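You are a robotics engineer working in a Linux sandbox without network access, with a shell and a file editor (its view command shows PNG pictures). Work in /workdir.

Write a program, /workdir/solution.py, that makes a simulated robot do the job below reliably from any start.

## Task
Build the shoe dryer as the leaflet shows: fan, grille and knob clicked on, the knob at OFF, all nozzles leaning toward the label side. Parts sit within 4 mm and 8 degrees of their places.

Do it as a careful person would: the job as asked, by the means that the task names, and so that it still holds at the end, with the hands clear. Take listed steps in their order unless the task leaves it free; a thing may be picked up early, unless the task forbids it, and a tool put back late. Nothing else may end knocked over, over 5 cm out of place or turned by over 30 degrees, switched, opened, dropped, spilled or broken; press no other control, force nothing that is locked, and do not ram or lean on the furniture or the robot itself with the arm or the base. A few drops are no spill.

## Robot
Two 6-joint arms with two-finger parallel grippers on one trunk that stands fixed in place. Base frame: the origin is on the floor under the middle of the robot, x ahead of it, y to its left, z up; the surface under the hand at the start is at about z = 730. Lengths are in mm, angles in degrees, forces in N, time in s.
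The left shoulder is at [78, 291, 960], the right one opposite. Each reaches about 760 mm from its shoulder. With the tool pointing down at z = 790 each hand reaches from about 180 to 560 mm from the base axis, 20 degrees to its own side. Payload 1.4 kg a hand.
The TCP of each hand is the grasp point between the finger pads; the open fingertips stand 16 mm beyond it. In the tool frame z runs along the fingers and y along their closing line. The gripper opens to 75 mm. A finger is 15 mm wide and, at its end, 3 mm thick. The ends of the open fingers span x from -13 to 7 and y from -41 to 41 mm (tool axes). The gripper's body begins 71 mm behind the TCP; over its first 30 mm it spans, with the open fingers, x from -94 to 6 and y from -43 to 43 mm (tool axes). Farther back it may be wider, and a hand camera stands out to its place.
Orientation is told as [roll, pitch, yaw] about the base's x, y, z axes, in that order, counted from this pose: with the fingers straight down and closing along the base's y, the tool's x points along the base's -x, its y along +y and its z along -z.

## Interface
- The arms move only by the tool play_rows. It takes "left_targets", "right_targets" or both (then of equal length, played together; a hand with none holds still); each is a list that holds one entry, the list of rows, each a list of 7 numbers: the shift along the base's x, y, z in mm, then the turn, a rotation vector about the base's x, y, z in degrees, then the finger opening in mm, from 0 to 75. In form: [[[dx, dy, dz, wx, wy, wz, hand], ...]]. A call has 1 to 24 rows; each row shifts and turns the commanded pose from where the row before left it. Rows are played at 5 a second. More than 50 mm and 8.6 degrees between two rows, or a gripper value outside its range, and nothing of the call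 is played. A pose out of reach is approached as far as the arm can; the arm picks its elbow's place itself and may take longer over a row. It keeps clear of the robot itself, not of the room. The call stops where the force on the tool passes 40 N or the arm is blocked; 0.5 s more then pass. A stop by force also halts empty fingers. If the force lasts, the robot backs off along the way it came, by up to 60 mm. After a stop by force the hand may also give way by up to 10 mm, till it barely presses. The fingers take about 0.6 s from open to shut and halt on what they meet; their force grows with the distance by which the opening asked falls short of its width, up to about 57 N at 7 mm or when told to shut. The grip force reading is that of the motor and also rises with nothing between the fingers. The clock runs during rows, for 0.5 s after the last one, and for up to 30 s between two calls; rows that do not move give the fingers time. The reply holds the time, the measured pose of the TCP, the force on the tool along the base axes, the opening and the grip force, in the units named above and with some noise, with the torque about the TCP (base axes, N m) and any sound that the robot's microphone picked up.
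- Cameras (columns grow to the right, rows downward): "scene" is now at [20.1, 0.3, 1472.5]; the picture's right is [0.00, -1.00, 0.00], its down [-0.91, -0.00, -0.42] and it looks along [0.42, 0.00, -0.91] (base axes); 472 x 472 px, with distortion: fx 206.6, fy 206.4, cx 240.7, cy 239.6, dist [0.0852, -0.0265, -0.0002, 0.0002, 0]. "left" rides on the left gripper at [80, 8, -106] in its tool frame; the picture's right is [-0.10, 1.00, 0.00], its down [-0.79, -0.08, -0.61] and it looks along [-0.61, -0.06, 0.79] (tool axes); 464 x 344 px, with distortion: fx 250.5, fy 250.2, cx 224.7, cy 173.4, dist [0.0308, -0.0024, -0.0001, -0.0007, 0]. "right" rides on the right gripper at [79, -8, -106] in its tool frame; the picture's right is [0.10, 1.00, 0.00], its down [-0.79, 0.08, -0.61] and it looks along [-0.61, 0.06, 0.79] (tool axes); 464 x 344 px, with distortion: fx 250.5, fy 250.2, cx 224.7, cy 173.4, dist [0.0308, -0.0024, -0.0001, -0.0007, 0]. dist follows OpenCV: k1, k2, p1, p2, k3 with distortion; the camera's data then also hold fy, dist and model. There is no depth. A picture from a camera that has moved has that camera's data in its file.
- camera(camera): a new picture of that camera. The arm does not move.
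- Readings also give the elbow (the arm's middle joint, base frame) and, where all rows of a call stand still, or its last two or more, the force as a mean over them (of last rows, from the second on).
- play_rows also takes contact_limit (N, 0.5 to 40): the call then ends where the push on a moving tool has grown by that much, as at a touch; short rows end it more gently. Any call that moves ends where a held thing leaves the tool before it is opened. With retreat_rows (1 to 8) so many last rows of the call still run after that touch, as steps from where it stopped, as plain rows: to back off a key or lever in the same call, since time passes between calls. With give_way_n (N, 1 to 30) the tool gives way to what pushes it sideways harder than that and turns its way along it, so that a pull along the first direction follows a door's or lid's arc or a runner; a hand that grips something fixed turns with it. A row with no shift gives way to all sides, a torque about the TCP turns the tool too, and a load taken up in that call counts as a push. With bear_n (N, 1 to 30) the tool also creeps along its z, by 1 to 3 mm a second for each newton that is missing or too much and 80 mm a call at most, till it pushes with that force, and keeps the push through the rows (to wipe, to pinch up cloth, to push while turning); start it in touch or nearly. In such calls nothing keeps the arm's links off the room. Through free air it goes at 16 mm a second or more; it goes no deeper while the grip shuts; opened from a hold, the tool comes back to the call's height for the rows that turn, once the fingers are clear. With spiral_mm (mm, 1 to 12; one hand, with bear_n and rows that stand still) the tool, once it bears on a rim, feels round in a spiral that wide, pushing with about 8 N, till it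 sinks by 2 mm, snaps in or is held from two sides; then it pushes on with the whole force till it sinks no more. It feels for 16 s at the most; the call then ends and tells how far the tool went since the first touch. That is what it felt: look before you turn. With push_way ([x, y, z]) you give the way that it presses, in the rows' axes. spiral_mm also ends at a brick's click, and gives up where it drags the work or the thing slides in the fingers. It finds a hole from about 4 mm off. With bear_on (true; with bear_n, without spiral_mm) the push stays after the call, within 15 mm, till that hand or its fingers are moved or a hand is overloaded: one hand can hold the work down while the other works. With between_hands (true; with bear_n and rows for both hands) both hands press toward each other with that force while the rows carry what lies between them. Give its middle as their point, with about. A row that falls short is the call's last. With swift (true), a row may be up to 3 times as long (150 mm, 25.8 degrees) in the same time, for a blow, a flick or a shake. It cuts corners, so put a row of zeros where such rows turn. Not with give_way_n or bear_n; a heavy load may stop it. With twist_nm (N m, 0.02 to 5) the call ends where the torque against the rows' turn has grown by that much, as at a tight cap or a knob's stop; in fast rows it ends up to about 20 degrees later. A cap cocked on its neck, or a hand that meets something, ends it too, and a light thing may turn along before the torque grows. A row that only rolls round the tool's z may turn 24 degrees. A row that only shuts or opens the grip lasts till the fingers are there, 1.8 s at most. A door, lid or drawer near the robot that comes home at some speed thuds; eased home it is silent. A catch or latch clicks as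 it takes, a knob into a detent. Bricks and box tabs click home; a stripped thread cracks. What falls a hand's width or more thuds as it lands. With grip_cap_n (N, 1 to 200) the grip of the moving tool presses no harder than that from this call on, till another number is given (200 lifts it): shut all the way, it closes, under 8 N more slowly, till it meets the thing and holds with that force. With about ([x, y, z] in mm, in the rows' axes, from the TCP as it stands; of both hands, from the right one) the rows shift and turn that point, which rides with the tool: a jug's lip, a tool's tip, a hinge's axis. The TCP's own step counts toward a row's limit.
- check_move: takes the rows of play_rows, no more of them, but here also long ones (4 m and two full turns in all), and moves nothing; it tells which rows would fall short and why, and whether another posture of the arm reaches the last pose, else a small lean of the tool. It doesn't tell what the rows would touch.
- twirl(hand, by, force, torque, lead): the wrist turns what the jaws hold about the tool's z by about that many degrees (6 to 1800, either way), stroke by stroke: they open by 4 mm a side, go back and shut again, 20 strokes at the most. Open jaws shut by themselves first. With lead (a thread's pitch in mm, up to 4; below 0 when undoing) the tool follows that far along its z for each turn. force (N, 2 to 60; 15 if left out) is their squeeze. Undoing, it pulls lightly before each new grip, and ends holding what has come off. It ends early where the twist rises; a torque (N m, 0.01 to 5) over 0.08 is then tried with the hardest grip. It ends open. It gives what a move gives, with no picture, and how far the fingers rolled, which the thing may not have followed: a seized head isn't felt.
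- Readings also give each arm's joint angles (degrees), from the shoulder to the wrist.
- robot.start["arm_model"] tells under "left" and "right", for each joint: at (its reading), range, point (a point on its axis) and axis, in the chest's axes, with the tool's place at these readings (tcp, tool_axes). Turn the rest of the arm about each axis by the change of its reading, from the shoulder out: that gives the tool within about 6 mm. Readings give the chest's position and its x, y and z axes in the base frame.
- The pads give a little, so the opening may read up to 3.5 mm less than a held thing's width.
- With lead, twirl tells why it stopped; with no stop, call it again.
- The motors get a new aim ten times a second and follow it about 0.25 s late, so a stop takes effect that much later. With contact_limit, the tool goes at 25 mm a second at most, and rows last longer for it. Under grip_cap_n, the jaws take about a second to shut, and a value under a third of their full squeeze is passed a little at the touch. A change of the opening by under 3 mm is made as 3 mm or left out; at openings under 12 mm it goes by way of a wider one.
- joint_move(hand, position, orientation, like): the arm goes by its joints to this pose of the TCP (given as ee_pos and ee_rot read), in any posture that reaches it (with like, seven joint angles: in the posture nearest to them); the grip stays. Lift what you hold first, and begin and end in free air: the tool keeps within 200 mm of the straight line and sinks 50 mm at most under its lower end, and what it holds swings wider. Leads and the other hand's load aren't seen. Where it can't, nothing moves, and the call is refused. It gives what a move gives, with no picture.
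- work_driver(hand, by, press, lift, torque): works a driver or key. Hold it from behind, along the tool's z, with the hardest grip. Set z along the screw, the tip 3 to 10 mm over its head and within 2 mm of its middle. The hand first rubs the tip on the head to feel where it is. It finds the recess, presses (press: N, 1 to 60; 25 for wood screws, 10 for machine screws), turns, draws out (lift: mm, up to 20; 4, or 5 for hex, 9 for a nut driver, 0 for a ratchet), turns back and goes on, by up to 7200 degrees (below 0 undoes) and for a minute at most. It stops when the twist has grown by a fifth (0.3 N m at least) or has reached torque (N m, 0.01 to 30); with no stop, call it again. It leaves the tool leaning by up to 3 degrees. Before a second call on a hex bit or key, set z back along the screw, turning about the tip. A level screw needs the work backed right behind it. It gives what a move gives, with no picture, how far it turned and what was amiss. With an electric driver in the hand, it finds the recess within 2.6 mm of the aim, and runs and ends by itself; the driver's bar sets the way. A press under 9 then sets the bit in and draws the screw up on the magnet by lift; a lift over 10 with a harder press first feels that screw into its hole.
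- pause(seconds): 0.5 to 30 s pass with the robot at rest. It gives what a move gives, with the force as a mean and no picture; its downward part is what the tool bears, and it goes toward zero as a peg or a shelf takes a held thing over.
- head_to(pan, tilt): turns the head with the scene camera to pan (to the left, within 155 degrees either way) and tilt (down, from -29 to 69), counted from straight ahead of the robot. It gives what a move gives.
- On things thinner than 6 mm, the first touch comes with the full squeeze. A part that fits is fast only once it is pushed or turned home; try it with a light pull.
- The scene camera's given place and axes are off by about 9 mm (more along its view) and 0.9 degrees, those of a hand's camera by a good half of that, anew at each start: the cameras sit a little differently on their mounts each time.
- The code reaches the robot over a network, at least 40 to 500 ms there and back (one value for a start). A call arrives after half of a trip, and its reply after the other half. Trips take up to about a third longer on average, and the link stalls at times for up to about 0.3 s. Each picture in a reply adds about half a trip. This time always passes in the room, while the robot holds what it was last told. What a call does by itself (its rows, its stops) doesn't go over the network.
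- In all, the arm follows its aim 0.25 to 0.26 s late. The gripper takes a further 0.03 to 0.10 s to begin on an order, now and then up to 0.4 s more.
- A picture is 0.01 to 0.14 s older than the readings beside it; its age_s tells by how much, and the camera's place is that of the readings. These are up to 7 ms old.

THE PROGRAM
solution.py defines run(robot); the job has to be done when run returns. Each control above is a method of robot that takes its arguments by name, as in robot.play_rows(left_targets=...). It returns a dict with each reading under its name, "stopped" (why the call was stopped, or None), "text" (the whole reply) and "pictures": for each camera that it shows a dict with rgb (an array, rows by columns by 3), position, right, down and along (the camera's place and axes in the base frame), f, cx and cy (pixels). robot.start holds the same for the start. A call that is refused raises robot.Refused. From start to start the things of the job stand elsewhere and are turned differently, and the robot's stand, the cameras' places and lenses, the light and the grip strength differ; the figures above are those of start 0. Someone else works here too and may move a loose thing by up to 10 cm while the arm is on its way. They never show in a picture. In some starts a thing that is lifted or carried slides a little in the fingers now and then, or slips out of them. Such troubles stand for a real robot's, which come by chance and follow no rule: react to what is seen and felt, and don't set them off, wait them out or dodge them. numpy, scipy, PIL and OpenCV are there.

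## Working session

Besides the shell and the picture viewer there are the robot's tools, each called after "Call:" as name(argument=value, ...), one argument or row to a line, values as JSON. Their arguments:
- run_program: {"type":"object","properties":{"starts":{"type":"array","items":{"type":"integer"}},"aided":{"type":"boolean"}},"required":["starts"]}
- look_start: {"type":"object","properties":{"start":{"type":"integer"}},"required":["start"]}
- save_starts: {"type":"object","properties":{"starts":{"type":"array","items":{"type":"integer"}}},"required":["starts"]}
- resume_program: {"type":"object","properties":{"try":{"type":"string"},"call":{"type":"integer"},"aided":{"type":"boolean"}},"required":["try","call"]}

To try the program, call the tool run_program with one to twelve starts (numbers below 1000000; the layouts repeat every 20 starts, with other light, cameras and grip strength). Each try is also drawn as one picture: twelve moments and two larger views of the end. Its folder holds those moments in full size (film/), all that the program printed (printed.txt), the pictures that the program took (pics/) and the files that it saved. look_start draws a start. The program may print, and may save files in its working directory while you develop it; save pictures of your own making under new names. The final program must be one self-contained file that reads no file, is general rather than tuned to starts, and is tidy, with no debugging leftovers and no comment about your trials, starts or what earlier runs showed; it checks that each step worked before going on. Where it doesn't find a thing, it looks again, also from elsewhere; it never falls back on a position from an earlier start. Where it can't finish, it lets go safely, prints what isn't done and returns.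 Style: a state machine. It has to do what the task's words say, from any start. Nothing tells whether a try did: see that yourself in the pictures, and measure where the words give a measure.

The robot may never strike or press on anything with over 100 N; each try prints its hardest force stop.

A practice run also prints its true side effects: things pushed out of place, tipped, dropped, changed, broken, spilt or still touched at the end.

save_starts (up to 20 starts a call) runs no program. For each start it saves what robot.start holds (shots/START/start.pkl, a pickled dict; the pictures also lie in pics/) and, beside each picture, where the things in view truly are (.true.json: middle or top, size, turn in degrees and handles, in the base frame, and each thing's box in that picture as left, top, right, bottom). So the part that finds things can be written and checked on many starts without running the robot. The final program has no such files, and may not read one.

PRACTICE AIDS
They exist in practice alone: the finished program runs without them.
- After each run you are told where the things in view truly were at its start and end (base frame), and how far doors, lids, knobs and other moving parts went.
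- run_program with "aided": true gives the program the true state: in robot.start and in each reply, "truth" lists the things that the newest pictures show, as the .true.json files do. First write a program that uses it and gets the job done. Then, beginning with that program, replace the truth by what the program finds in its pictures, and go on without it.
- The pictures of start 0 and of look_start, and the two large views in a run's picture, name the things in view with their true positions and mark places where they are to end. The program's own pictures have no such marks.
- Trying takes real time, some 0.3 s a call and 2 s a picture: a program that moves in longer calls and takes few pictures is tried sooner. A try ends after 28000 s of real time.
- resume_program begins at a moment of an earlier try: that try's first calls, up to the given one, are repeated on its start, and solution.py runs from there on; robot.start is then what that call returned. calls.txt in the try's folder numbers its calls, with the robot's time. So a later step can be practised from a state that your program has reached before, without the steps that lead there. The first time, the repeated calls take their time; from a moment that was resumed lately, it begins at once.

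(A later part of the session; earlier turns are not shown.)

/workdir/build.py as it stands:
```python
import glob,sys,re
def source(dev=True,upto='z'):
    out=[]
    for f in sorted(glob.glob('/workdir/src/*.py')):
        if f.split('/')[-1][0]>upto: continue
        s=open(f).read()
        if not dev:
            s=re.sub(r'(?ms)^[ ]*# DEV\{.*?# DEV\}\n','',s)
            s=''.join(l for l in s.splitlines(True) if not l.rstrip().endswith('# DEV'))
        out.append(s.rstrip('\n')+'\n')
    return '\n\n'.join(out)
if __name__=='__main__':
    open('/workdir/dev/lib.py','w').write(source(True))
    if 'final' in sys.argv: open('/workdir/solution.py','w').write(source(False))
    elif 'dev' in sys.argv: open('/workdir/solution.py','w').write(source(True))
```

```bash
cd /workdir; cat src/l_job.py src/j_plan.py
```

```text
# ---------------------------------------------------------------- the state machine

State = enum.Enum("State", "CALIBRATE FIND CHOOSE PICK CARRY PUT_DOWN INSERT CHECK RECOVER INSPECT LET_GO WITHDRAW DONE")


class Job:
    """Each state is a method of the same name that returns the next state; a setback leads to RECOVER."""

    SETBACKS_PER_SEAT = 18
    SETBACKS_IN_ALL = 50
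    SETBACKS_IN_ALL = int(open('/workdir/dev/setbacks.txt').read())  # DEV

    def __init__(self, robot):
        self.rng = np.random.default_rng(0)
        self.rig = Rig(robot.start)
        self.world = World(self.rig)
        self.arms = {side: Arm(robot, self.world, side, self.rng) for side in SIDE}
        self.eyes = Eyes(robot, self.world, self.arms, self.rng)
        self.hands = Hands(self.world, self.arms, self.eyes)
        self.refused = robot.Refused
        self.steps = leaflet_steps()
        self.seats = [seat for step in self.steps for seat in step]
        self.world.parts = [Part(kind) for kind in KINDS for seat in self.seats if seat.kind is kind]
        self.state, self.setbacks, self.calibrated, self.searches = State.CALIBRATE, 0, False, 0
        self.seat = self.part = self.leg = None
        self.pictures, self.shunned = [], []

    def run(self):
        while self.state is not State.DONE:
            note(self)  # DEV
            try:
                self.state = getattr(self, self.state.name.lower())()
            except (Setback, self.refused) as setback:
                print(f"{self.state.name}: {setback}")
                self.setbacks += 1
                self.state = self.after_setback()
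        for seat in self.seats:
            if seat.part is None:
                print(f"Not done: a {seat.kind.name} is not fitted.")
            elif seat.askew:
                print(f"Not done: the {seat.kind.name} has clicked on, but looks askew.")

    def after_setback(self):
        if self.setbacks <= self.SETBACKS_IN_ALL:
            return self.state if self.state in (State.LET_GO, State.WITHDRAW) else State.RECOVER
        return State.LET_GO if self.setbacks <= self.SETBACKS_IN_ALL + 5 else State.DONE

    @property
    def busy_arm(self):
        return next((arm for arm in self.arms.values() if arm.held), None)

    def lost_parts(self):
        return [part for part in self.world.parts if part.T is None and not (self.busy_arm and self.busy_arm.held.part is part)]

    def park(self):
        for arm in self.arms.values():
            arm.park()

    def overview(self):
        """With both arms out of the way, sees whether the base and the loose parts are where they were."""
        self.park()
        picture = self.eyes.shoot("scene")
        if self.eyes.learn(picture)["base"] is False:
            print('  base lost', picture.notes)  # DEV
            self.eyes.find_base(picture)
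        self.eyes.miss_parts(picture)
        return picture

    def calibrate(self):
        self.park()
        picture, found = self.eyes.find_fixtures()
        if not (found["base"] and found["board"]):
            self.eyes.robot.head_to(pan=float(self.rng.uniform(-15, 15)), tilt=float(self.rng.uniform(55, 68)))
            raise Setback("the base and the board are not seen")
        self.pictures = []
        for side, arm in self.arms.items():
            arm.set_opening(FULL_OPENING)
            pictures = self.eyes.survey(side)
            arm.park()
            if len(pictures) < 4:
                raise Setback(f"the {side} camera is not calibrated")
            self.pictures += pictures
        self.eyes.review([*self.pictures, picture])
        self.calibrated = True
        return State.FIND

    def find(self):
        """Looks from near at everything that could be a lost part; the hands keep high meanwhile."""
        self.world.unknown_below = self.rig.level + 150
        self.searches += 1
        rough = Search(self.eyes, [*self.pictures, self.overview()])
        for arm in self.arms.values():
            arm.set_opening(FULL_OPENING)
        lost = self.lost_parts()
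        self.world.unknown_below = self.rig.level + 15 + 2 * max((part.kind.radius for part in lost), default=0)
        targets = [part.last_seen for part in lost if part.last_seen is not None]
        for colour in Search.COLOURS:
            count = sum(part.kind.colour == colour for part in lost)
            targets += list(rough.spots(colour, 55, count + min(count, 2)))
        if self.searches > 1:
            targets += list(self.rng.permutation(move(self.rig.place("board"), box((-400, -220, 220, 400), (-90, 80, 220), [20])))[:6])
        print('  targets', np.round(targets).astype(int).tolist(), file=LOG)  # DEV
        self.pictures = self.eyes.scan(np.reshape(targets, (-1, 3)))
        search = Search(self.eyes, [*self.pictures, self.overview()])
        dump(self, search.pictures)  # DEV
        for seat in self.seats:
            self.find_in_seat(seat, search)
        for part in self.lost_parts():
            search.locate(part, 0.64 - 0.1 * self.searches)
            part.last_seen = None
            if part.kind is KNOB and part.T is not None:
                self.eyes.orient_knob(part, self.pictures)
        self.pictures = []
        if self.lost_parts() and self.searches < 3:
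            return State.FIND
        self.world.unknown_below, self.searches = 0, 0
        return State.CHOOSE

    def find_in_seat(self, seat, search):
        """Sees whether a lost part is in a seat; unless it was pressed home there, it will be fitted anew."""
        part = next((part for part in self.lost_parts() if part.kind is seat.kind), None)
        if part and seat.part is None and seat.setbacks + seat.pressed:
            home = self.rig.place("base") @ seat.T
            quality, T = self.eyes.fit_loose(part.kind, home, search.pictures, resting=False)
            print('    in seat', part.kind.name, round(quality, 2), step_between(home, T).round(1), file=LOG)  # DEV
            if quality > 0.6 and part.kind.same(T, home, 9, 20):
                search.settle(part, with_line(T, search.pictures)[0] if part.kind is KNOB else T)
                part.last_seen = None
                if seat.pressed and self.sits_right(seat, part):
                    self.accept(seat, part)

    def choose(self):
        """Chooses the next seat of the leaflet's present step, a part for it, and a grip."""
        self.leg = None
        self.overview()
        seats = next(([seat for seat in step if seat.part is None] for step in self.steps if not all(seat.part for seat in step)), [])
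        if any(part.last_seen is not None for part in self.lost_parts()):
            raise Setback("a part is no longer where it was")
        if not seats:
            return State.INSPECT
        base, options = self.rig.place("base"), []
        for seat in seats:
            loose = [part for part in self.world.parts if part.kind is seat.kind and part.T is not None and part.fitted is None]
            alike = [other for other in seats if other.kind is seat.kind]
            loose.sort(key=lambda part: part.centre[1])
            alike.sort(key=lambda other: (base @ other.T)[1, 3])
            crossed = [len(loose) > 1 and rank != alike.index(seat) for rank in range(len(loose))]
            options += [(seat.setbacks // 3 + cross - (base @ seat.T)[0, 3] / 1000, seat, part) for part, cross in zip(loose, crossed)]
        for _, seat, part in sorted(options, key=lambda option: option[0]):
            if seat.setbacks < self.SETBACKS_PER_SEAT:
                self.leg = next_leg(self.world, part, base @ seat.T, seat.depth, None, self.shunned)
                print('  ', seat.kind.name, CHAINS)  # DEV
                if self.leg:
                    self.seat, self.part = seat, part
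                    return State.PICK
        for part in {part for _, _, part in options}:
            part.lose()
        self.setbacks += 10
        return State.FIND if self.setbacks < self.SETBACKS_IN_ALL else State.LET_GO

    def pick(self):
        self.hands.pick(self.part, self.leg)
        return State.CARRY

    def carry(self):
        """Decides, for the grip as it really is, whether the part goes home or is first put down."""
        arm, seat = self.busy_arm, self.seat
        leg = next_leg(self.world, self.part, self.rig.place("base") @ seat.T, seat.depth, arm.held, self.shunned)
        print('   carry', CHAINS, file=LOG)  # DEV
        if leg is None or seat.setbacks >= self.SETBACKS_PER_SEAT or not seat.ready:
            self.hands.abandon(arm)
            raise Setback(f"there is no way on with the {self.part.kind.name} in this grip")
        self.leg = leg
        return State.INSERT if self.leg.final else State.PUT_DOWN

    def put_down(self):
        self.seat.setbacks += 1
        self.hands.put_down(self.busy_arm, self.leg.target)
        return State.CHOOSE

    def insert(self):
        self.hands.insert(self.busy_arm, self.seat, self.leg.target)
        return State.CHECK

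    def check(self):
        """Sees whether the part sits right. What has clicked on stays on; the fan cannot be told from its dark well."""
        part, seat = self.part, self.seat
        if seat.clicked or seat.kind is FAN:
            self.accept(seat, part)
        there = seat.kind is not FAN and self.look_at_seat(self.arms[self.leg.side])
        right = there and self.sits_right(seat, part)
        if part.seat:
            seat.askew = there and not right
        elif not there:
            part.lose()
            raise Setback(f"the {part.kind.name} has not stayed in its seat")
        elif not right:
            raise Setback(f"the {part.kind.name} does not sit right")
        self.accept(seat, part)
        self.shunned = []
        return State.CHOOSE

    def look_at_seat(self, arm):
        """Fits the part that was just let go of; in doubt, again from farther off. Tells whether it is there."""
        part = self.part

        def look(*doubt):
            picture = self.eyes.shoot(arm.side)
            self.eyes.learn(picture, ["base"])
            return self.eyes.refit(picture, part, *doubt)

        there = look(1, 1, 2, 2, 2, 2)
        if not (there and self.sits_right(self.seat, part)):
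            part.T = self.rig.place("base") @ self.seat.nearest(inv(self.rig.place("base")) @ part.T)
            if arm.go_view(part.centre, (200, 300), lambda postures, _: norm(postures - arm.joints), (30, 60), [part, "base"]):
                return look(2, 2, 3, 2, 2, 3)
        return there

    def sits_right(self, seat, part):
        seen = inv(self.rig.place("base")) @ part.T
        ideal = seat.nearest(seen)
        shift = move(seen, part.kind.centre) - move(ideal, part.kind.centre)
        print('   seated', part.kind.name, shift.round(1), step_between(ideal, seen)[3:].round(1))  # DEV
        return norm(shift * (1, 1, 0.75)) < 3.8 and norm(step_between(ideal, seen)[3:]) < 6 and seat.ready

    def accept(self, seat, part):
        """Counts a part as fitted."""
        seat.part, part.seat, part.fitted = part, seat, seat.nearest(inv(self.rig.place("base")) @ part.T)
        self.world.carry_fitted()

    def recover(self):
        if not self.calibrated:
            return State.CALIBRATE
        if self.leg:
            self.seat.setbacks += 1
            self.shunned.append((self.leg.side, (self.leg.target if self.busy_arm else self.leg.source) @ self.leg.grip))
        if self.busy_arm:
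            self.hands.check_hold(self.busy_arm, *JOLTED)
            return State.CARRY
        self.leg = None
        if any(part.last_seen is not None for part in self.lost_parts()):
            return State.FIND
        return State.CHOOSE

    def inspect(self):
        """Looks the dryer over from both sides; a part that is seen to be out of its seat is fitted again."""
        middle = move(self.rig.place("base"), (0, 0, 120))
        shown = [seat for seat in self.seats if seat.kind not in (FAN, FILTER)]
        faults = collections.Counter()
        for side, arm in self.arms.items():
            arm.set_opening(FULL_OPENING)
            if arm.go_view(middle, (280, 420), lambda postures, _: norm(postures - arm.joints), (30, 60), ["base", *self.world.parts]):
                picture = self.eyes.shoot(side)
                self.eyes.learn(picture, ["base"])
                for seat in shown:
                    seen, share = coverage(picture, seat.kind, seat.part.T, self.eyes.screens(picture, [seat.part]))
                    print('    inspect', seat.kind.name, round(seen, 2), round(share, 2), file=LOG)  # DEV
                    faults[seat] += (seen > 0.5) * (1 if share < 0.5 else -1)
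            arm.park()
        for seat in shown:
            if faults[seat] > 0:
                seat.part.lose()
        if not all(seat.part for seat in shown):
            raise Setback("a part has left its seat")
        return State.LET_GO

    def let_go(self):
        arm = self.busy_arm
        if arm:
            self.hands.check_hold(arm, *JOLTED)
            self.hands.abandon(arm)
        return State.WITHDRAW

    def withdraw(self):
        self.park()
        return State.DONE


def run(robot):
    robot = Counted(robot)  # DEV
    if resumed(robot): return  # DEV
    Job(robot).run()
# ---------------------------------------------------------------- choosing grips

BACK_OFF = pose(p=(0, 0, -38))
LIFT = 25.0
Leg = collections.namedtuple("Leg", "side grip width gap squeeze source target final cost")


def free_spots(world, solids, count):
    """Places on the board, well apart, that have the most room and lie at a handy distance."""
    spots = move(world.rig.place("board"), box(np.arange(-370, 371, 20), np.arange(-120, 121, 20), [BOARD_TOP]))
    standing = [solid for solid in solids if solid[2] is not FIXTURES["board"].hulls[0]]
    merit, chosen = world.room(spots[:, None] + 9 * UP, np.zeros(1), standing, floor=0) - abs(spots[:, 0] - 340) / 8, []
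    while len(chosen) < count:
        chosen.append(spots[merit.argmax()])
        merit[norm(spots - chosen[-1]) < 75] -= 100
    return np.array(chosen)


class Route:
    """The cheapest chain of grips that takes a part to its goal, resting it on the board between them.

    Place 0 is where the part lies, place 1 its goal. A chain ends there, or at a fixed cost where
    the part is let fall flat. A hold replaces the first grip. Clearances are tested only for the
    grips that the cheapest chain would use.
    """

    REGRIP = 7.0

    def __init__(self, world, part, goal, depth, hold=None, shunned=(), spare=False):
        self.world, self.kind, self.depth, self.hold = world, part.kind, depth, hold
        self.solids = world.solids([part])
        self.places = np.array([goal if hold else part.T, goal])
        self.place_costs, self.ends = np.array([np.inf, 0]), np.array([False, True])
        grips = part.kind.grips_at(self.places[0])
        grips = grips.joined(*(self._spare_grips(T) for T in self.places[bool(hold):] if spare), *([hold.grip()] if hold else []))
        self.grips, self.widths, self.gaps, self.squeezes, self.grip_costs = grips
        self.handles = self.kind.twins[:, None] @ self.grips
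        self.costs = np.stack([self._reach_costs(T, True) for T in self.places])
        self.costs[1] += self._sight_costs()
        for side, tool in shunned:
            step = step_between(self.places[:, None, None] @ self.handles, tool)
            self.costs[:, :, list(SIDE).index(side)] += 4 * np.exp(-(norm(step * [1, 1, 1, 0.7, 0.7, 0.7]) / 20) ** 2)
        self.tested = np.zeros(self.costs.shape, bool)
        self.leg = self._search()
        if self.leg is None or self.leg.cost > self.REGRIP + 2:
            self._add_resting_places()
            self.leg = self._search()

    def _spare_grips(self, place):
        """Some of the part's spare grips that an arm can take freely at a place."""
        spare, found = self.kind.spare_grips(), []
        spare = spare.only(move(place @ spare.tools, GUARDED[:8] * (1, 0.7, 1))[..., 2].min(1) > self.world.rig.level)
        for side in SIDE:
            tools = place @ spare.tools
            grips = spare.only(np.flatnonzero((self.world.rig.reach(side, tools)[1] > 3) & (tools[:, 2, 2] < 0.1))[:1500])
            if len(grips.tools):
                gaps = np.min([self.world.clearance(side, place @ grips.tools @ shift, grips.widths + grips.gaps, self.solids) - needed
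                               for shift, needed in ((np.eye(4), 0.5), (BACK_OFF, 6))], 0)
                grips = self.kind.usable(grips.only(np.flatnonzero(gaps > 0)[:200]))
                found.append(grips.only(np.argsort(grips.costs + np.arange(len(grips.costs)) / 30)[:60]))
        return spare.only(slice(0)).joined(*found)

    def _reach_costs(self, place, allowed):
        """By twin, arm and grip: how awkward the arm's posture is at a place."""
        costs = np.full((len(self.handles), 2, len(self.grips)), np.inf)
        tools = place @ self.handles
        allowed = allowed & (tools[..., 2, 2] < 0.1)
        for arm, side in enumerate(SIDE):
            q, room = self.world.rig.reach(side, tools[allowed])
            awkward = (np.maximum(14 - room, 0) / 9) ** 2 + (q[:, 4] / 70) ** 2 + (q[:, 5] / 130) ** 2
            costs[:, arm][allowed] = np.where(room > 3, awkward, np.inf)
        return costs

    def _sight_costs(self):
        """By arm and grip: how badly the hand's camera sees the part's underside meet its seat."""
        cameras = np.array([self.grips @ self.world.rig.mount[side] for side in SIDE])
        ray = move(inv(cameras), [[0, 0, -8.0]])[..., 0, :]
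        off_axis, steep = angle_between(ray, UP), angle_between(cameras[..., :3, 3], UP)
        return 3 * ramp(off_axis, 22, 36) + 3 * ramp(steep, 30, 10) + 3 * ramp(steep, 65, 88)

    def _add_resting_places(self):
        world, kind, board = self.world, self.kind, self.world.rig.place("board")
        standing = [solid for solid in self.solids if solid[2] is not FIXTURES["board"].hulls[0]]
        chosen = free_spots(world, self.solids, 12)
        places, costs, place_costs, ends = [self.places], [self.costs], [self.place_costs], [self.ends]
        spheres = gripper_spheres(self.widths + self.gaps)
        for number, rest in enumerate(kind.rests_like(-self.hold.T[2] if self.hold else self.places[0, 2])):
            lowest = [(move(rest @ handles, spheres[..., :3])[..., 2] - spheres[..., 3]).min(-1) for handles in self.handles]
            spins = len(kind.twins) > 4 and abs(rest[2, 2]) > 0.99
            tries = (pose(p=chosen)[:, None] @ SPINS[:1 if spins else None] @ rest).reshape(-1, 4, 4)
            skin = move(tries, kind.skin)
            gaps = world.room(skin, np.zeros(len(kind.skin)), standing, floor=0)
            fits = (gaps > 18) & (abs(move(inv(board), skin)[..., :2]) < BOARD_SIZE - 8).all((1, 2))
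            places.append(tries[fits])
            costs += [self._reach_costs(T, np.array(lowest) > 2)[None] for T in tries[fits]]
            place_costs.append(self.REGRIP + 3 * (number > 0) + 6 * (number > 2) + 5 * (number > 4) + 2 * ramp(gaps[fits], 50, 18))
            ends.append(np.full(fits.sum(), number >= len(kind.rests)))
        self.places, self.costs, self.place_costs, self.ends = map(np.concatenate, (places, costs, place_costs, ends))
        self.tested = np.concatenate([self.tested, np.zeros(self.costs[2:].shape, bool)])

    def _test(self, place, through):
        """Adds the cost of tight clearance to the untested grips at a place that look best."""
        ranked = np.where(self.tested[place], np.inf, self.costs[place] + through)
        best = np.argsort(ranked, None)[:24]
        twins, arms, grips = np.unravel_index(best[np.isfinite(ranked.flat[best])], ranked.shape)
        lift, openings = (self.depth + LIFT, self.widths + RELEASE_GAP) if place == 1 else (LIFT, self.widths + self.gaps)
        for arm, side in enumerate(SIDE):
            twin, grip = twins[arms == arm], grips[arms == arm]
            if len(grip):
                tools = self.places[place] @ self.handles[twin, grip]
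                tools = np.concatenate([tools, tools @ BACK_OFF, shifted(tools, lift * UP)])
                _, room = self.world.rig.reach(side, tools)
                gaps = self.world.clearance(side, tools, np.tile(openings[grip], 3), self.solids).reshape(3, -1)
                room = room.reshape(3, -1).min(0)
                held = bool(self.hold) & (grip == len(self.grips) - 1)
                free = (room > 1) & (gaps.min(0) > np.where(held, -2, 0.5)) & (gaps[1] > 6)
                eyes = (tools[len(grip):2 * len(grip)] @ self.world.rig.mount[side])[:, :3, 3]
                top = move(self.places[place], self.kind.centre) + (8 + self.depth * (place == 1)) * UP
                tight = 2.2 * ramp(gaps.min(0), 9, 0) ** 2 + 3 * ramp(room, 10, 1) + 5 * ~self.world.in_sight(eyes, top, self.solids)
                self.costs[place, twin, arm, grip] += np.where(free, tight, np.inf)
                self.tested[place, twin, arm, grip] = True

    def _chain(self, via):
        """The cheapest chain as (place, arm, grip, next place) with its cost, and what each hold costs from there."""
        to_go = np.where(self.ends, self.place_costs, np.inf)
        for _ in range(4):
            holding = (via + to_go[:, None, None]).min(0)
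            picking = via + self.grip_costs + holding
            to_go = self.place_costs + np.where(self.ends, 0, picking.min((1, 2)))
        if self.hold:
            arm = list(SIDE).index(self.hold.side)
            picking[0] = np.inf
            picking[0, arm, -1] = holding[arm, -1]
        chain, place, cost = [], 0, picking[0].min()
        while not self.ends[place] and np.isfinite(cost) and len(chain) < 6:
            arm, grip = np.unravel_index(picking[place].argmin(), picking[place].shape)
            chain.append((place, arm, grip, (via[:, arm, grip] + to_go).argmin()))
            place = chain[-1][3]
        return chain, cost, holding

    def _search(self):
        via = self.costs.min(1)
        for _ in range(400):
            chain, cost, holding = self._chain(via)
            if not chain:
                return None
            stops = [(place, self.costs[place, :, arm, grip].argmin(), arm, grip)
                     for source, arm, grip, target in chain for place in (source, target)]
            untested = [stop for stop in stops[bool(self.hold):] if not self.tested[stop]]
            if not untested:
                (source, first, arm, grip), (target, second, _, _) = stops[:2]
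                self.chain = [(list(SIDE)[a], np.round(self.places[p][:3, 3]).tolist(), round(float(angle_between(-(self.places[p] @ self.handles[t, g])[:3, 2], UP)))) for p, t, a, g in stops]  # DEV
                return Leg(list(SIDE)[arm], self.grips[grip], self.widths[grip], self.gaps[grip], self.squeezes[grip],
                           self.places[source] @ self.kind.twins[first], self.places[target] @ self.kind.twins[second], target == 1, cost)
            for place, _, arm, grip in untested:
                through = np.minimum(holding, cost) + self.grip_costs
                through[arm, grip] = -100
                self._test(place, through)
                via[place] = self.costs[place].min(0)
        return None


def next_leg(*task):
    """The first leg of the cheapest route, with spare grips where the usual ones do badly."""
    routes = [Route(*task)]
    if routes[0].leg is None or routes[0].leg.cost > 2 * Route.REGRIP + 2:
        routes.append(Route(*task, spare=True))
    CHAINS[:] = [(round(float(route.leg.cost), 1), route.chain) if route.leg else None for route in routes]  # DEV
    return min((route.leg for route in routes if route.leg), key=lambda leg: leg.cost, default=None)


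CHAINS = []  # DEV
```

```bash
cd /workdir; grep -n "def see_hold" -A 52 src/i_eyes.py
```

```text
98:    def see_hold(self, arm, *doubt, spin=0.0):
99-        """Fits the held part anew in a picture of its hand; returns that picture, or None if nothing fits.
100-
101-        The doubt is along and about the tool's axes, the spin about the part's own. A part may also have
102-        slid down between the pads, or swung; such a pose must be clearly the better one.
103-        """
104-        picture, hold = self.shoot(arm.side), arm.held
105-        kind, back, masked = hold.part.kind, inv(self.rig.mount[arm.side]), copy.copy(picture)
106-        own = picture.cover(back @ hold.T, [hull.verts for hull in kind.hulls], grow=4)
107-        masked.blind = picture.blind | (picture.cover(inv(picture.T) @ self.rig.place("base"), HOLES, grow=2) > own)
108-        views, pads, down = [(masked, back, (), 0.01)], move(inv(hold.T), (0, 0, 9)), -arm.tool[2, :3] * (1, 0, 1)
109-        sliding = np.r_[2.0 * down @ hold.T[:3, :3], 0, 0, 0]
110-        near = spread_in_room(hold.T, pads, *doubt) + spread(0, 0, 0, 0, 0, spin) + np.outer(sliding, sliding)
111-        fit_from = functools.partial(Fit, views, kind.meshes, rough=scant(masked, kind.meshes, back @ hold.T))
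112-        fit = fit_from(hold.T, near)
113-        merit, count = fit.merit(kind.meshes[0])
114-        log = [(round(float(merit)), round(float(count)))]  # DEV
115-        for enough, margin, slide, turn, tries in ((0.85, 0.06, 0, 1, 0), (0.6, 0.15, 2.5, 9, 24), (0.4, 0.2, 7, 32, 96)):
116-            if merit < enough * count:
117-                slid = shifted(hold.first if tries else hold.T, np.arange(0, 14, 2)[:, None] * down)
118-                wide = near + spread_in_room(hold.T, pads, slide, 0, slide, turn / 8, turn, turn / 8) + spread(0, 0, 0, 0, 0, turn / 2)
119-                starts = slid[self.rng.integers(5, size=tries)] @ twist(self.rng.multivariate_normal(np.zeros(6), wide / 2, tries, method="eigh"))
120-                outlined = [inv(back) @ search_pose(masked, kind.meshes, back @ slid[2], wide, self.rng) for _ in range(tries // 24)]
121-                fits = [fit_from(start, wide, prior=slid[2] if tries else start) for start in (*slid, *starts, *outlined)]
122-                merits = np.array([other.merit(kind.meshes[0]) for other in fits])
123-                best = merits[:, 0].argmax()
124-                log.append((round(float(merits[best, 0])), round(float(merits[best, 1]))))  # DEV
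125-                if merits[best, 0] > merit + 3 + margin * count:
126-                    fit, (merit, count) = fits[best], merits[best]
127-        print('    hold', log, step_between(hold.T @ pose(p=pads), fit.T @ pose(p=pads)).round(1), round(fit.matches[0][2], 2), file=LOG)  # DEV
128-        if merit < 0.08 * count:
129-            show(picture, [(kind.meshes, back @ fit.T)], 'not held')  # DEV
130-            return None
131-        hold.T = fit.T
132-        if kind is KNOB:
133-            hold.T = inv(picture.T @ back) @ with_line(picture.T @ back @ fit.T, [picture])[0]
134-        return picture
135-
136-    def miss_parts(self, picture, more=(), loose=True):
137-        """Loses the parts that a picture should show and does not; the fan cannot be told from its dark well."""
138-        for part in self.world.parts:
139-            if part.T is not None and (part.kind is not FAN if part.seat else loose):
140-                shown, share = coverage(picture, part.kind, part.T, [*self.screens(picture, [part]), *more])
141-                if shown > 0.6 and share < 0.3 or (part.seat and part.kind is FILTER and shown > 0.2 and share < 0.1):
142-                    print('  gone', part.kind.name, picture.camera, round(shown, 2), round(share, 2))  # DEV
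143-                    show(picture, [(part.kind.meshes, inv(picture.T) @ part.T)], 'gone')  # DEV
144-                    part.lose()
145-
146-    def orient_knob(self, knob, pictures):
147-        """Finds which end of the knob bears the line, and where it points; an unseen line is on the lower end."""
148-        ends = sorted((knob.T, knob.T @ pose(rx(180), KNOB.height * UP)), key=lambda T: -T[2, 2])
149-        for looked_at in (None, *(end for end in ends if end[2, 2] > -0.5)):
150-            for side in sorted(SIDE, key=lambda side: -SIDE[side] * knob.centre[1]) if looked_at is not None else ():
```

```bash
cd /workdir; python3 build.py dev; ls runs/045_start25/state*.pkl | tail -30 | tr '\n' ' '; echo; ls runs/045_start38/state*.pkl | sed 's/.*state//' | sort -n | tail -12 | tr '\n' ' '; echo; grep -v "creep\|order" runs/045_start25/log.txt | grep -n "^\[\|^[A-Z]" | tail -30 | cut -c1-160; sed -n 1,144p src/z_dev.py | grep -n "def resumed" -A 30
```

```text
runs/045_start25/state205.pkl runs/045_start25/state228.pkl runs/045_start25/state262.pkl runs/045_start25/state283.pkl runs/045_start25/state323.pkl runs/045_start25/state346.pkl runs/045_start25/state393.pkl runs/045_start25/state416.pkl runs/045_start25/state450.pkl runs/045_start25/state477.pkl runs/045_start25/state518.pkl runs/045_start25/state544.pkl runs/045_start25/state583.pkl runs/045_start25/state605.pkl runs/045_start25/state648.pkl runs/045_start25/state65.pkl runs/045_start25/state670.pkl runs/045_start25/state687.pkl runs/045_start25/state707.pkl runs/045_start25/state724.pkl runs/045_start25/state744.pkl runs/045_start25/state761.pkl runs/045_start25/state780.pkl runs/045_start25/state810.pkl runs/045_start25/state833.pkl runs/045_start25/state873.pkl runs/045_start25/state876.pkl runs/045_start25/state891.pkl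 runs/045_start25/state892.pkl runs/045_start25/state907.pkl 
634.pkl 678.pkl 685.pkl 702.pkl 721.pkl 755.pkl 779.pkl 820.pkl 823.pkl 838.pkl 839.pkl 854.pkl 
259:PICK: the fingers did not close on the small nozzle
274:PICK: the fingers did not close on the small nozzle
289:PICK: the fingers did not close on the small nozzle
364:Not done: a small nozzle is not fitted.
365:Not done: a large nozzle is not fitted.
366:Not done: a large nozzle is not fitted.
123:def resumed(robot):
124-    ROBOT[:] = [robot]
125-    name, *more = open('/workdir/dev/resume.txt').read().split() or ['']
126-    script = open('/workdir/dev/experiment.txt').read().strip()
127-    if script and robot.start['time_s'] == 0:
128-        job = Job(robot)
129-        while job.state is not State.CHOOSE:
130-            note(job)
131-            job.state = getattr(job, job.state.name.lower())()
132-        exec(open('/workdir/dev/' + script).read(), dict(globals(), job=job))
133-        return True
134-    if name and robot.start['time_s'] > 0:
135-        job = load('/workdir/runs/' + name)
136-        job.refused = robot.Refused
137-        revive(job.pictures, job.eyes.white)
138-        if more:
139-            exec(open('/workdir/dev/' + more[0]).read(), dict(globals(), job=job))
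140-        else:
141-            job.run()
142-        return True
143-# DEV}
144-Seat.clicked = Seat.askew = False  # DEV
```

```bash
cd /workdir; grep -v "creep\|order" runs/045_start25/log.txt | sed -n 290,330p | cut -c1-170; echo "045_start25/state873.pkl" > dev/resume.txt; echo 40 > dev/setbacks.txt; python3 build.py dev
```

```text
744 RECOVER 1103.8
744 FIND 1103.8
  targets [[499, -305, 753], [500, -285, 752], [505, -340, 752]]
    in seat small nozzle 0.0 [0.9 2.8 0.5 2.5 1.1 1.3]
    small nozzle [0.92] [ 506. -305.  756.]
761 CHOOSE 1132.8
   small nozzle [(8.5, [('left', [489.0, 242.0, 740.0], 0), ('left', [368.0, 50.0, 740.0], 0), ('right', [368.0, 50.0, 740.0], 40), ('right', [501.0, 66.0, 845.0], 40)])]
762 PICK 1132.8
    refit small nozzle True 85 1.0 [1.3 0.1 0.2 0.1 0.  0.3] -0.11
    shot 053 small nozzle
    refit small nozzle True 108 0.88 [-0.2  0.2  0.1 -0.1 -0.   0.1] -0.19
    shot 054 small nozzle
    before [-0.2  0.5 -0.4  0.   0.2  0.1]
    width 33.0 33.6 [ 0.4  0.5  0.4 -0.   0.1  0.1]
    hold [(31, 44), (32, 47)] [-0.1  0.1 -0.2  0.1 -0.1 -0.3] -0.01
780 CARRY 1157.9
   carry [(8.2, [('left', [501.0, 66.0, 845.0], 0), ('left', [368.0, 50.0, 740.0], 0), ('right', [368.0, 50.0, 740.0], 40), ('right', [501.0, 66.0, 845.0], 40)])]
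780 PUT_DOWN 1157.9
    hold [(36, 46), (35, 47)] [ 0.   0.   0.2 -0.1 -0.2 -0. ] 0.0
      loosened 33.3 5.3 [-0.2 -0.6  0.1]
    refit small nozzle True 89 0.9 [ 0.2 -1.2  0.3 -0.4  0.5  0.1] 0.03
    shot 055 small nozzle
810 CHOOSE 1196.3
   small nozzle [(1.0, [('right', [370.0, 50.0, 740.0], 39), ('right', [501.0, 66.0, 845.0], 40)])]
813 PICK 1202.4
    refit small nozzle True 90 0.82 [-1.  -2.2 -0.6 -0.6 -0.2 -0.9] -0.04
    shot 056 small nozzle
    refit small nozzle True 117 0.83 [ 0.1 -0.1 -0.2  0.2  0.3  0.4] -0.13
    shot 057 small nozzle
    before [ 0.1  0.5 -1.   0.5 -0.3  0. ]
    width 33.0 33.6 [ 0.3 -0.1 -0.9  0.4 -0.4  0.3]
    hold [(47, 73), (49, 73)] [-0.   0.  -0.  -1.  -2.6 -0.8] -0.0
833 CARRY 1226.5
   carry [(1.9, [('right', [501.0, 66.0, 845.0], 37), ('right', [501.0, 66.0, 845.0], 37)])]
833 INSERT 1226.5
    hold [(68, 73)] [ 0.  -0.  -0.   0.2 -0.1 -0.2] -0.05
    base [(True, 'base', 100, 0.97, 0.21, 1.96)]
    seen 102 0.97 [-0.4 -0.1  0.2  0.  -0.1  0.1]
    tube 74 0.94 [ 0.5 -0.8  0.5]
    shot 058 hover
    seen 101 0.97 [-0.1 -0.6  0.4  0.1 -0.1  0. ]
```

Call:
resume_program(
  try="045_start25",
  call=873,
)

```text
start 25: the program ran to its end; ended at 2251 s after 623 calls; force stops 0; side effects: none; picture: runs/046_start25/film.png
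truly, at the start (base frame, mm): white dryer base middle [542.0, -41.0, 775.0], turned -88.0 degrees; blue air filter middle [329.0, 222.0, 747.0], turned 20.0 degrees; short air tube middle [604.0, 289.0, 777.0], turned -33.0 degrees; small orange nozzle middle [496.0, 244.0, 771.0], turned 103.0 degrees; short air tube middle [578.0, -232.0, 777.0], turned -107.0 degrees; small orange nozzle middle [498.0, -306.0, 753.0], turned 0.0 degrees; long air tube middle [658.0, 207.0, 795.0], turned -74.0 degrees; large orange nozzle middle [435.0, 372.0, 780.0], turned -105.0 degrees; long air tube middle [367.0, -391.0, 805.0], turned 66.0 degrees; large orange nozzle middle [505.0, -403.0, 780.0], turned -144.0 degrees; black fan rotor middle [502.0, 180.0, 754.0], turned 134.0 degrees; grey fan grille middle [389.0, -98.0, 749.0], turned -88.0 degrees; black timer knob middle [429.0, -187.0, 748.0], turned -117.0 degrees; brown work board middle [487.0, -43.0, 744.0], turned -88.0 degrees
truly, at the end (base frame, mm): white dryer base middle [542.0, -41.0, 775.0], turned -88.0 degrees; blue air filter middle [503.0, -10.0, 807.0], turned -1.0 degrees; short air tube middle [500.0, 65.0, 821.0], turned -88.0 degrees; small orange nozzle middle [489.0, 65.0, 876.0], turned -88.0 degrees; short air tube middle [506.0, -151.0, 821.0], turned -87.0 degrees; small orange nozzle middle [497.0, -151.0, 876.0], turned -89.0 degrees; long air tube middle [586.0, 14.0, 849.0], turned -88.0 degrees; large orange nozzle middle [569.0, 14.0, 940.0], turned -88.0 degrees; long air tube middle [589.0, -95.0, 849.0], turned 91.0 degrees; large orange nozzle middle [573.0, -96.0, 940.0], turned -87.0 degrees; grey fan grille middle [503.0, -11.0, 810.0], turned -65.0 degrees; black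 timer knob middle [502.0, -87.0, 809.0], turned -87.0 degrees
PUT_DOWN: the small nozzle is not where it was
PUT_DOWN: the small nozzle is not where it was
PUT_DOWN: the small nozzle is not where it was
PUT_DOWN: the small nozzle is not where it was
PUT_DOWN: the small nozzle is not where it was
```

```bash
cd /workdir; grep -v "creep\|order" runs/046_start25/log.txt | grep -v "shot\|before\|servo\|seen\|tube \|base " | head -120 | cut -c1-210
```

```text
873 CHOOSE 1275.5
   small nozzle [None, (27.1, [('right', [499.0, -273.0, 757.0], 12), ('right', [342.0, -35.0, 752.0], 59)])]
876 PICK 1281.2
    refit small nozzle True 73 0.99 [ 0.4 -0.1 -0.3 -0.5 -0.4 -0.2] 0.05
    refit small nozzle True 89 0.88 [-0.3 -0.3  0.1 -0.1  0.2  0.2] -0.05
    width 27.1 27.7 [ 0.9 -0.3  0.5 -0.2 -0.3  0.1]
    hold [(69, 83), (70, 84)] [-0.8 -0.1 -0.7  2.7  1.2 -5.3] -0.09
894 CARRY 1312.8
   carry [(40.4, [('right', [506.0, -150.0, 845.0], 102), ('right', [367.0, -67.0, 758.0], 13), ('left', [367.0, -67.0, 758.0], 31), ('left', [387.0, 111.0, 752.0], 31)]), (40.4, [('right', [506.0, -150.0, 845.
894 PUT_DOWN 1312.8
    hold [(75, 81)] [-0.   0.2  0.4 -0.   0.7  0.7] -0.29
    refit small nozzle True 73 0.94 [-0.5 -2.2 -1.3  1.  -0.3 -0.5] 0.1
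916 CHOOSE 1353.4
   small nozzle [(24.3, [('left', [366.0, -68.0, 756.0], 30), ('left', [387.0, 111.0, 752.0], 31)]), (24.3, [('left', [366.0, -68.0, 756.0], 30), ('left', [387.0, 111.0, 752.0], 31)])]
919 PICK 1359.5
    refit small nozzle True 85 0.82 [-1.1  1.9  0.2 -0.7 -0.3 -0.2] 0.09
    refit small nozzle True 108 0.77 [-0.3  0.  -0.4  0.3 -0.3 -0.4] -0.04
    width 26.1 27.6 [-0.7 -0.1 -0.4 -0.3 -0.4 -0.1]
    hold [(50, 68), (50, 69)] [ 0.  -0.1 -0.5  0.7  0.5 -2.3] 0.14
940 CARRY 1400.7
   carry [(21.4, [('left', [506.0, -150.0, 845.0], 60), ('left', [387.0, 111.0, 752.0], 30)]), (21.4, [('left', [506.0, -150.0, 845.0], 60), ('left', [387.0, 111.0, 752.0], 30)])]
940 PUT_DOWN 1400.7
    hold [(53, 69), (54, 69)] [ 0.2  0.  -0.2  0.  -0.2 -0.4] 0.14
    refit small nozzle False 94 0.27 [-4.1  2.9 -1.5  2.2  0.4  1.5] -0.01
PUT_DOWN: the small nozzle is not where it was
963 RECOVER 1440.3
963 FIND 1440.3
  targets [[365, 127, 751], [335, 140, 752], [385, 115, 752]]
    in seat small nozzle 0.0 [ 1.6 -0.9  0.7  0.3  1.5 -0.6]
    small nozzle [0.91] [358. 133. 753.]
980 CHOOSE 1472.7
   small nozzle [(24.0, [('left', [383.0, 113.0, 752.0], 26), ('left', [381.0, -58.0, 752.0], 2)]), (19.2, [('left', [383.0, 113.0, 752.0], 35), ('left', [362.0, 48.0, 740.0], 42), ('right', [362.0, 48.0, 740.0
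981 PICK 1472.7
    refit small nozzle True 78 0.78 [-0.7 -0.7  0.  -1.   0.5 -0.5] -0.05
    refit small nozzle True 91 0.76 [-0.1  0.3  0.1 -0.2 -0.   0.1] 0.09
    width 29.4 29.9 [-0.6  0.6 -0.7 -0.2 -0.2 -0.1]
    hold [(0, 69), (0, 68), (58, 67)] [-0.1 -0.4 -1.1 -4.9 -0.2 -2.8] 0.03
999 CARRY 1514.3
   carry [(21.0, [('left', [506.0, -151.0, 845.0], 43), ('left', [385.0, 26.0, 752.0], 10)]), (21.0, [('left', [506.0, -151.0, 845.0], 43), ('left', [385.0, 26.0, 752.0], 10)])]
999 PUT_DOWN 1514.3
    hold [(61, 68)] [-0.  -0.  -0.4 -0.1 -0.3  0.6] 0.05
    refit small nozzle False 95 0.29 [ 0.2  8.8  1.3 -1.5 -5.3  4.1] 0.01
PUT_DOWN: the small nozzle is not where it was
1027 RECOVER 1557.4
1027 FIND 1557.4
  targets [[369, 47, 751], [355, 80, 752], [380, 30, 752]]
    in seat small nozzle 0.0 [ 1.7 -0.6  0.7  0.1  1.2 -0.5]
    small nozzle [0.94] [367.  56. 752.]
1044 CHOOSE 1592.4
   small nozzle [(11.3, [('right', [385.0, 30.0, 749.0], 31), ('right', [375.0, -190.0, 740.0], 40), ('right', [375.0, -190.0, 740.0], 10), ('right', [506.0, -150.0, 845.0], 10)])]
1045 PICK 1592.4
    refit small nozzle True 78 1.0 [-0.9 -1.1  0.2  1.  -1.  -0.3] 0.12
    refit small nozzle True 90 0.82 [ 0.  -0.   0.3 -0.1 -0.2 -0.5] -0.13
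    width 31.0 32.0 [ 0.6 -1.4 -0.3 -0.5  0.2 -0.3]
    hold [(58, 71), (60, 69)] [ 0.3 -0.4 -0.2 -1.4  0.  -5. ] 0.29
1064 CARRY 1624.2
   carry [(7.7, [('right', [506.0, -151.0, 845.0], 40), ('right', [375.0, -190.0, 740.0], 40), ('right', [375.0, -190.0, 740.0], 10), ('right', [506.0, -151.0, 845.0], 10)])]
1064 PUT_DOWN 1624.2
    hold [(57, 71), (59, 71)] [ 0.5 -0.1 -0.5 -0.1 -0.1  0.2] 0.14
      loosened 31.7 5.4 [-0.2 -0.6 -0.6]
    refit small nozzle False 78 0.3 [-11.6  -1.    0.6  -2.7  -3.4  -3.7] 0.01
PUT_DOWN: the small nozzle is not where it was
1097 RECOVER 1670.0
1097 FIND 1670.0
  targets [[371, -198, 771], [325, -230, 742], [365, -190, 752]]
    in seat small nozzle 0.0 [ 2.1 -0.9  0.7 -0.4 -0.3 -1.3]
    small nozzle [0.91] [ 345. -214.  749.]
1114 CHOOSE 1700.6
   small nozzle [(11.1, [('right', [370.0, -194.0, 750.0], 36), ('right', [369.0, -190.0, 740.0], 40), ('right', [369.0, -190.0, 740.0], 10), ('right', [506.0, -151.0, 845.0], 10)])]
1115 PICK 1700.6
    refit small nozzle True 77 0.9 [-0.9  0.5  0.2  0.3 -0.2  0.3] -0.0
    refit small nozzle True 86 0.95 [-0.1  0.7 -1.5 -0.7  1.2  0.6] -0.07
    width 32.3 32.4 [-0.2  0.3 -0.8  0.2 -0.4  0.3]
    hold [(-37, 63), (-9, 64), (47, 64)] [ 0.4  0.4  1.3 -1.3  4.2  7.5] -0.17
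1132 CARRY 1728.3
   carry [(7.7, [('right', [506.0, -151.0, 845.0], 35), ('right', [377.0, -198.0, 740.0], 35), ('right', [377.0, -198.0, 740.0], 10), ('right', [506.0, -151.0, 845.0], 10)])]
1132 PUT_DOWN 1728.3
    hold [(33, 65), (39, 61), (47, 62)] [-1.2  0.1 -1.3  0.3 -4.5 -0.3] 0.2
      loosened 32.7 5.0 [ 0.5 -1.3  3.4]
    refit small nozzle False 77 0.18 [-11.5  -3.6   2.2   7.4  -6.9   5.1] 0.1
PUT_DOWN: the small nozzle is not where it was
1162 RECOVER 1770.0
1162 FIND 1770.0
  targets [[371, -195, 771], [355, -200, 752], [300, -180, 742]]
    in seat small nozzle 0.0 [ 2.1 -0.7  0.8  0.6 -0.1 -0.4]
    small nozzle [0.9] [ 330. -191.  749.]
1179 CHOOSE 1800.6
   small nozzle [(24.9, [('right', [361.0, -198.0, 755.0], 17), ('right', [379.0, -170.0, 752.0], 21)]), (24.9, [('right', [361.0, -198.0, 755.0], 17), ('right', [379.0, -170.0, 752.0], 21)])]
1180 PICK 1800.6
    refit small nozzle True 98 0.94 [-0.5  0.2  0.1  1.5 -0.8 -0. ] -0.02
    refit small nozzle True 120 0.96 [-0.1 -1.1 -0.   0.4 -0.1 -0.2] 0.01
    width 30.0 31.0 [-0.4 -0.9 -1.1  0.3 -0.3 -0.3]
    hold [(63, 75), (63, 74)] [-0.2 -0.3  0.3 -0.6 -0.2 -1.9] 0.09
1197 CARRY 1840.7
   carry [(21.2, [('right', [506.0, -151.0, 845.0], 71), ('right', [379.0, -170.0, 752.0], 22)]), (21.2, [('right', [506.0, -151.0, 845.0], 71), ('right', [379.0, -170.0, 752.0], 22)])]
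1197 PUT_DOWN 1840.7
    hold [(61, 72), (62, 74)] [ 0.1 -0.  -0.1 -0.1  0.  -0.3] 0.04
    refit small nozzle False 74 0.21 [-6.8 -7.8  0.3  1.4 -0.1  2.4] -0.05
PUT_DOWN: the small nozzle is not where it was
1220 RECOVER 1879.3
1220 FIND 1879.3
  targets [[369, -196, 756], [365, -180, 752], [340, -230, 752]]
    in seat small nozzle 0.0 [ 1.6 -0.4  0.7  1.1  0.9  0.2]
    small nozzle [0.93] [ 359. -203.  751.]
1237 CHOOSE 1909.7
   small nozzle [(10.5, [('right', [372.0, -174.0, 748.0], 48), ('right', [370.0, -30.0, 740.0], 20), ('right', [370.0, -30.0, 740.0], 20), ('right', [506.0, -151.0, 845.0], 20)])]
1238 PICK 1909.7
    refit small nozzle True 72 0.94 [-2.2  0.5 -1.3 -1.   1.7  1.2] -0.09
    refit small nozzle True 72 0.88 [ 1.  -0.6  0.2  0.2 -0.2 -0.9] -0.03
    width 32.7 32.9 [ 0.4  0.5  1.1 -0.1  0.1 -0.1]
    hold [(48, 58), (44, 57)] [-0.8  0.1 -0.1 -3.9 -1.1 -1.8] -0.13
1257 CARRY 1940.7
   carry [(7.7, [('right', [506.0, -150.0, 845.0], 22), ('right', [370.0, -30.0, 740.0], 22), ('right', [370.0, -30.0, 740.0], 20), ('right', [506.0, -150.0, 845.0], 20)])]
1257 PUT_DOWN 1940.7
    hold [(53, 59)] [ 0.1 -0.  -0.  -0.5  0.1 -0.1] 0.14
      loosened 33.0 5.0 [ 0.1  0.4 -0.8]
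    refit small nozzle True 75 1.0 [-1.5 -0.4  0.2  0.6 -0.3  0.2] 0.06
1287 CHOOSE 1981.8
   small nozzle [(0.5, [('right', [369.0, -29.0, 740.0], 21), ('right', [506.0, -151.0, 845.0], 20)])]
1290 PICK 1988.3
```

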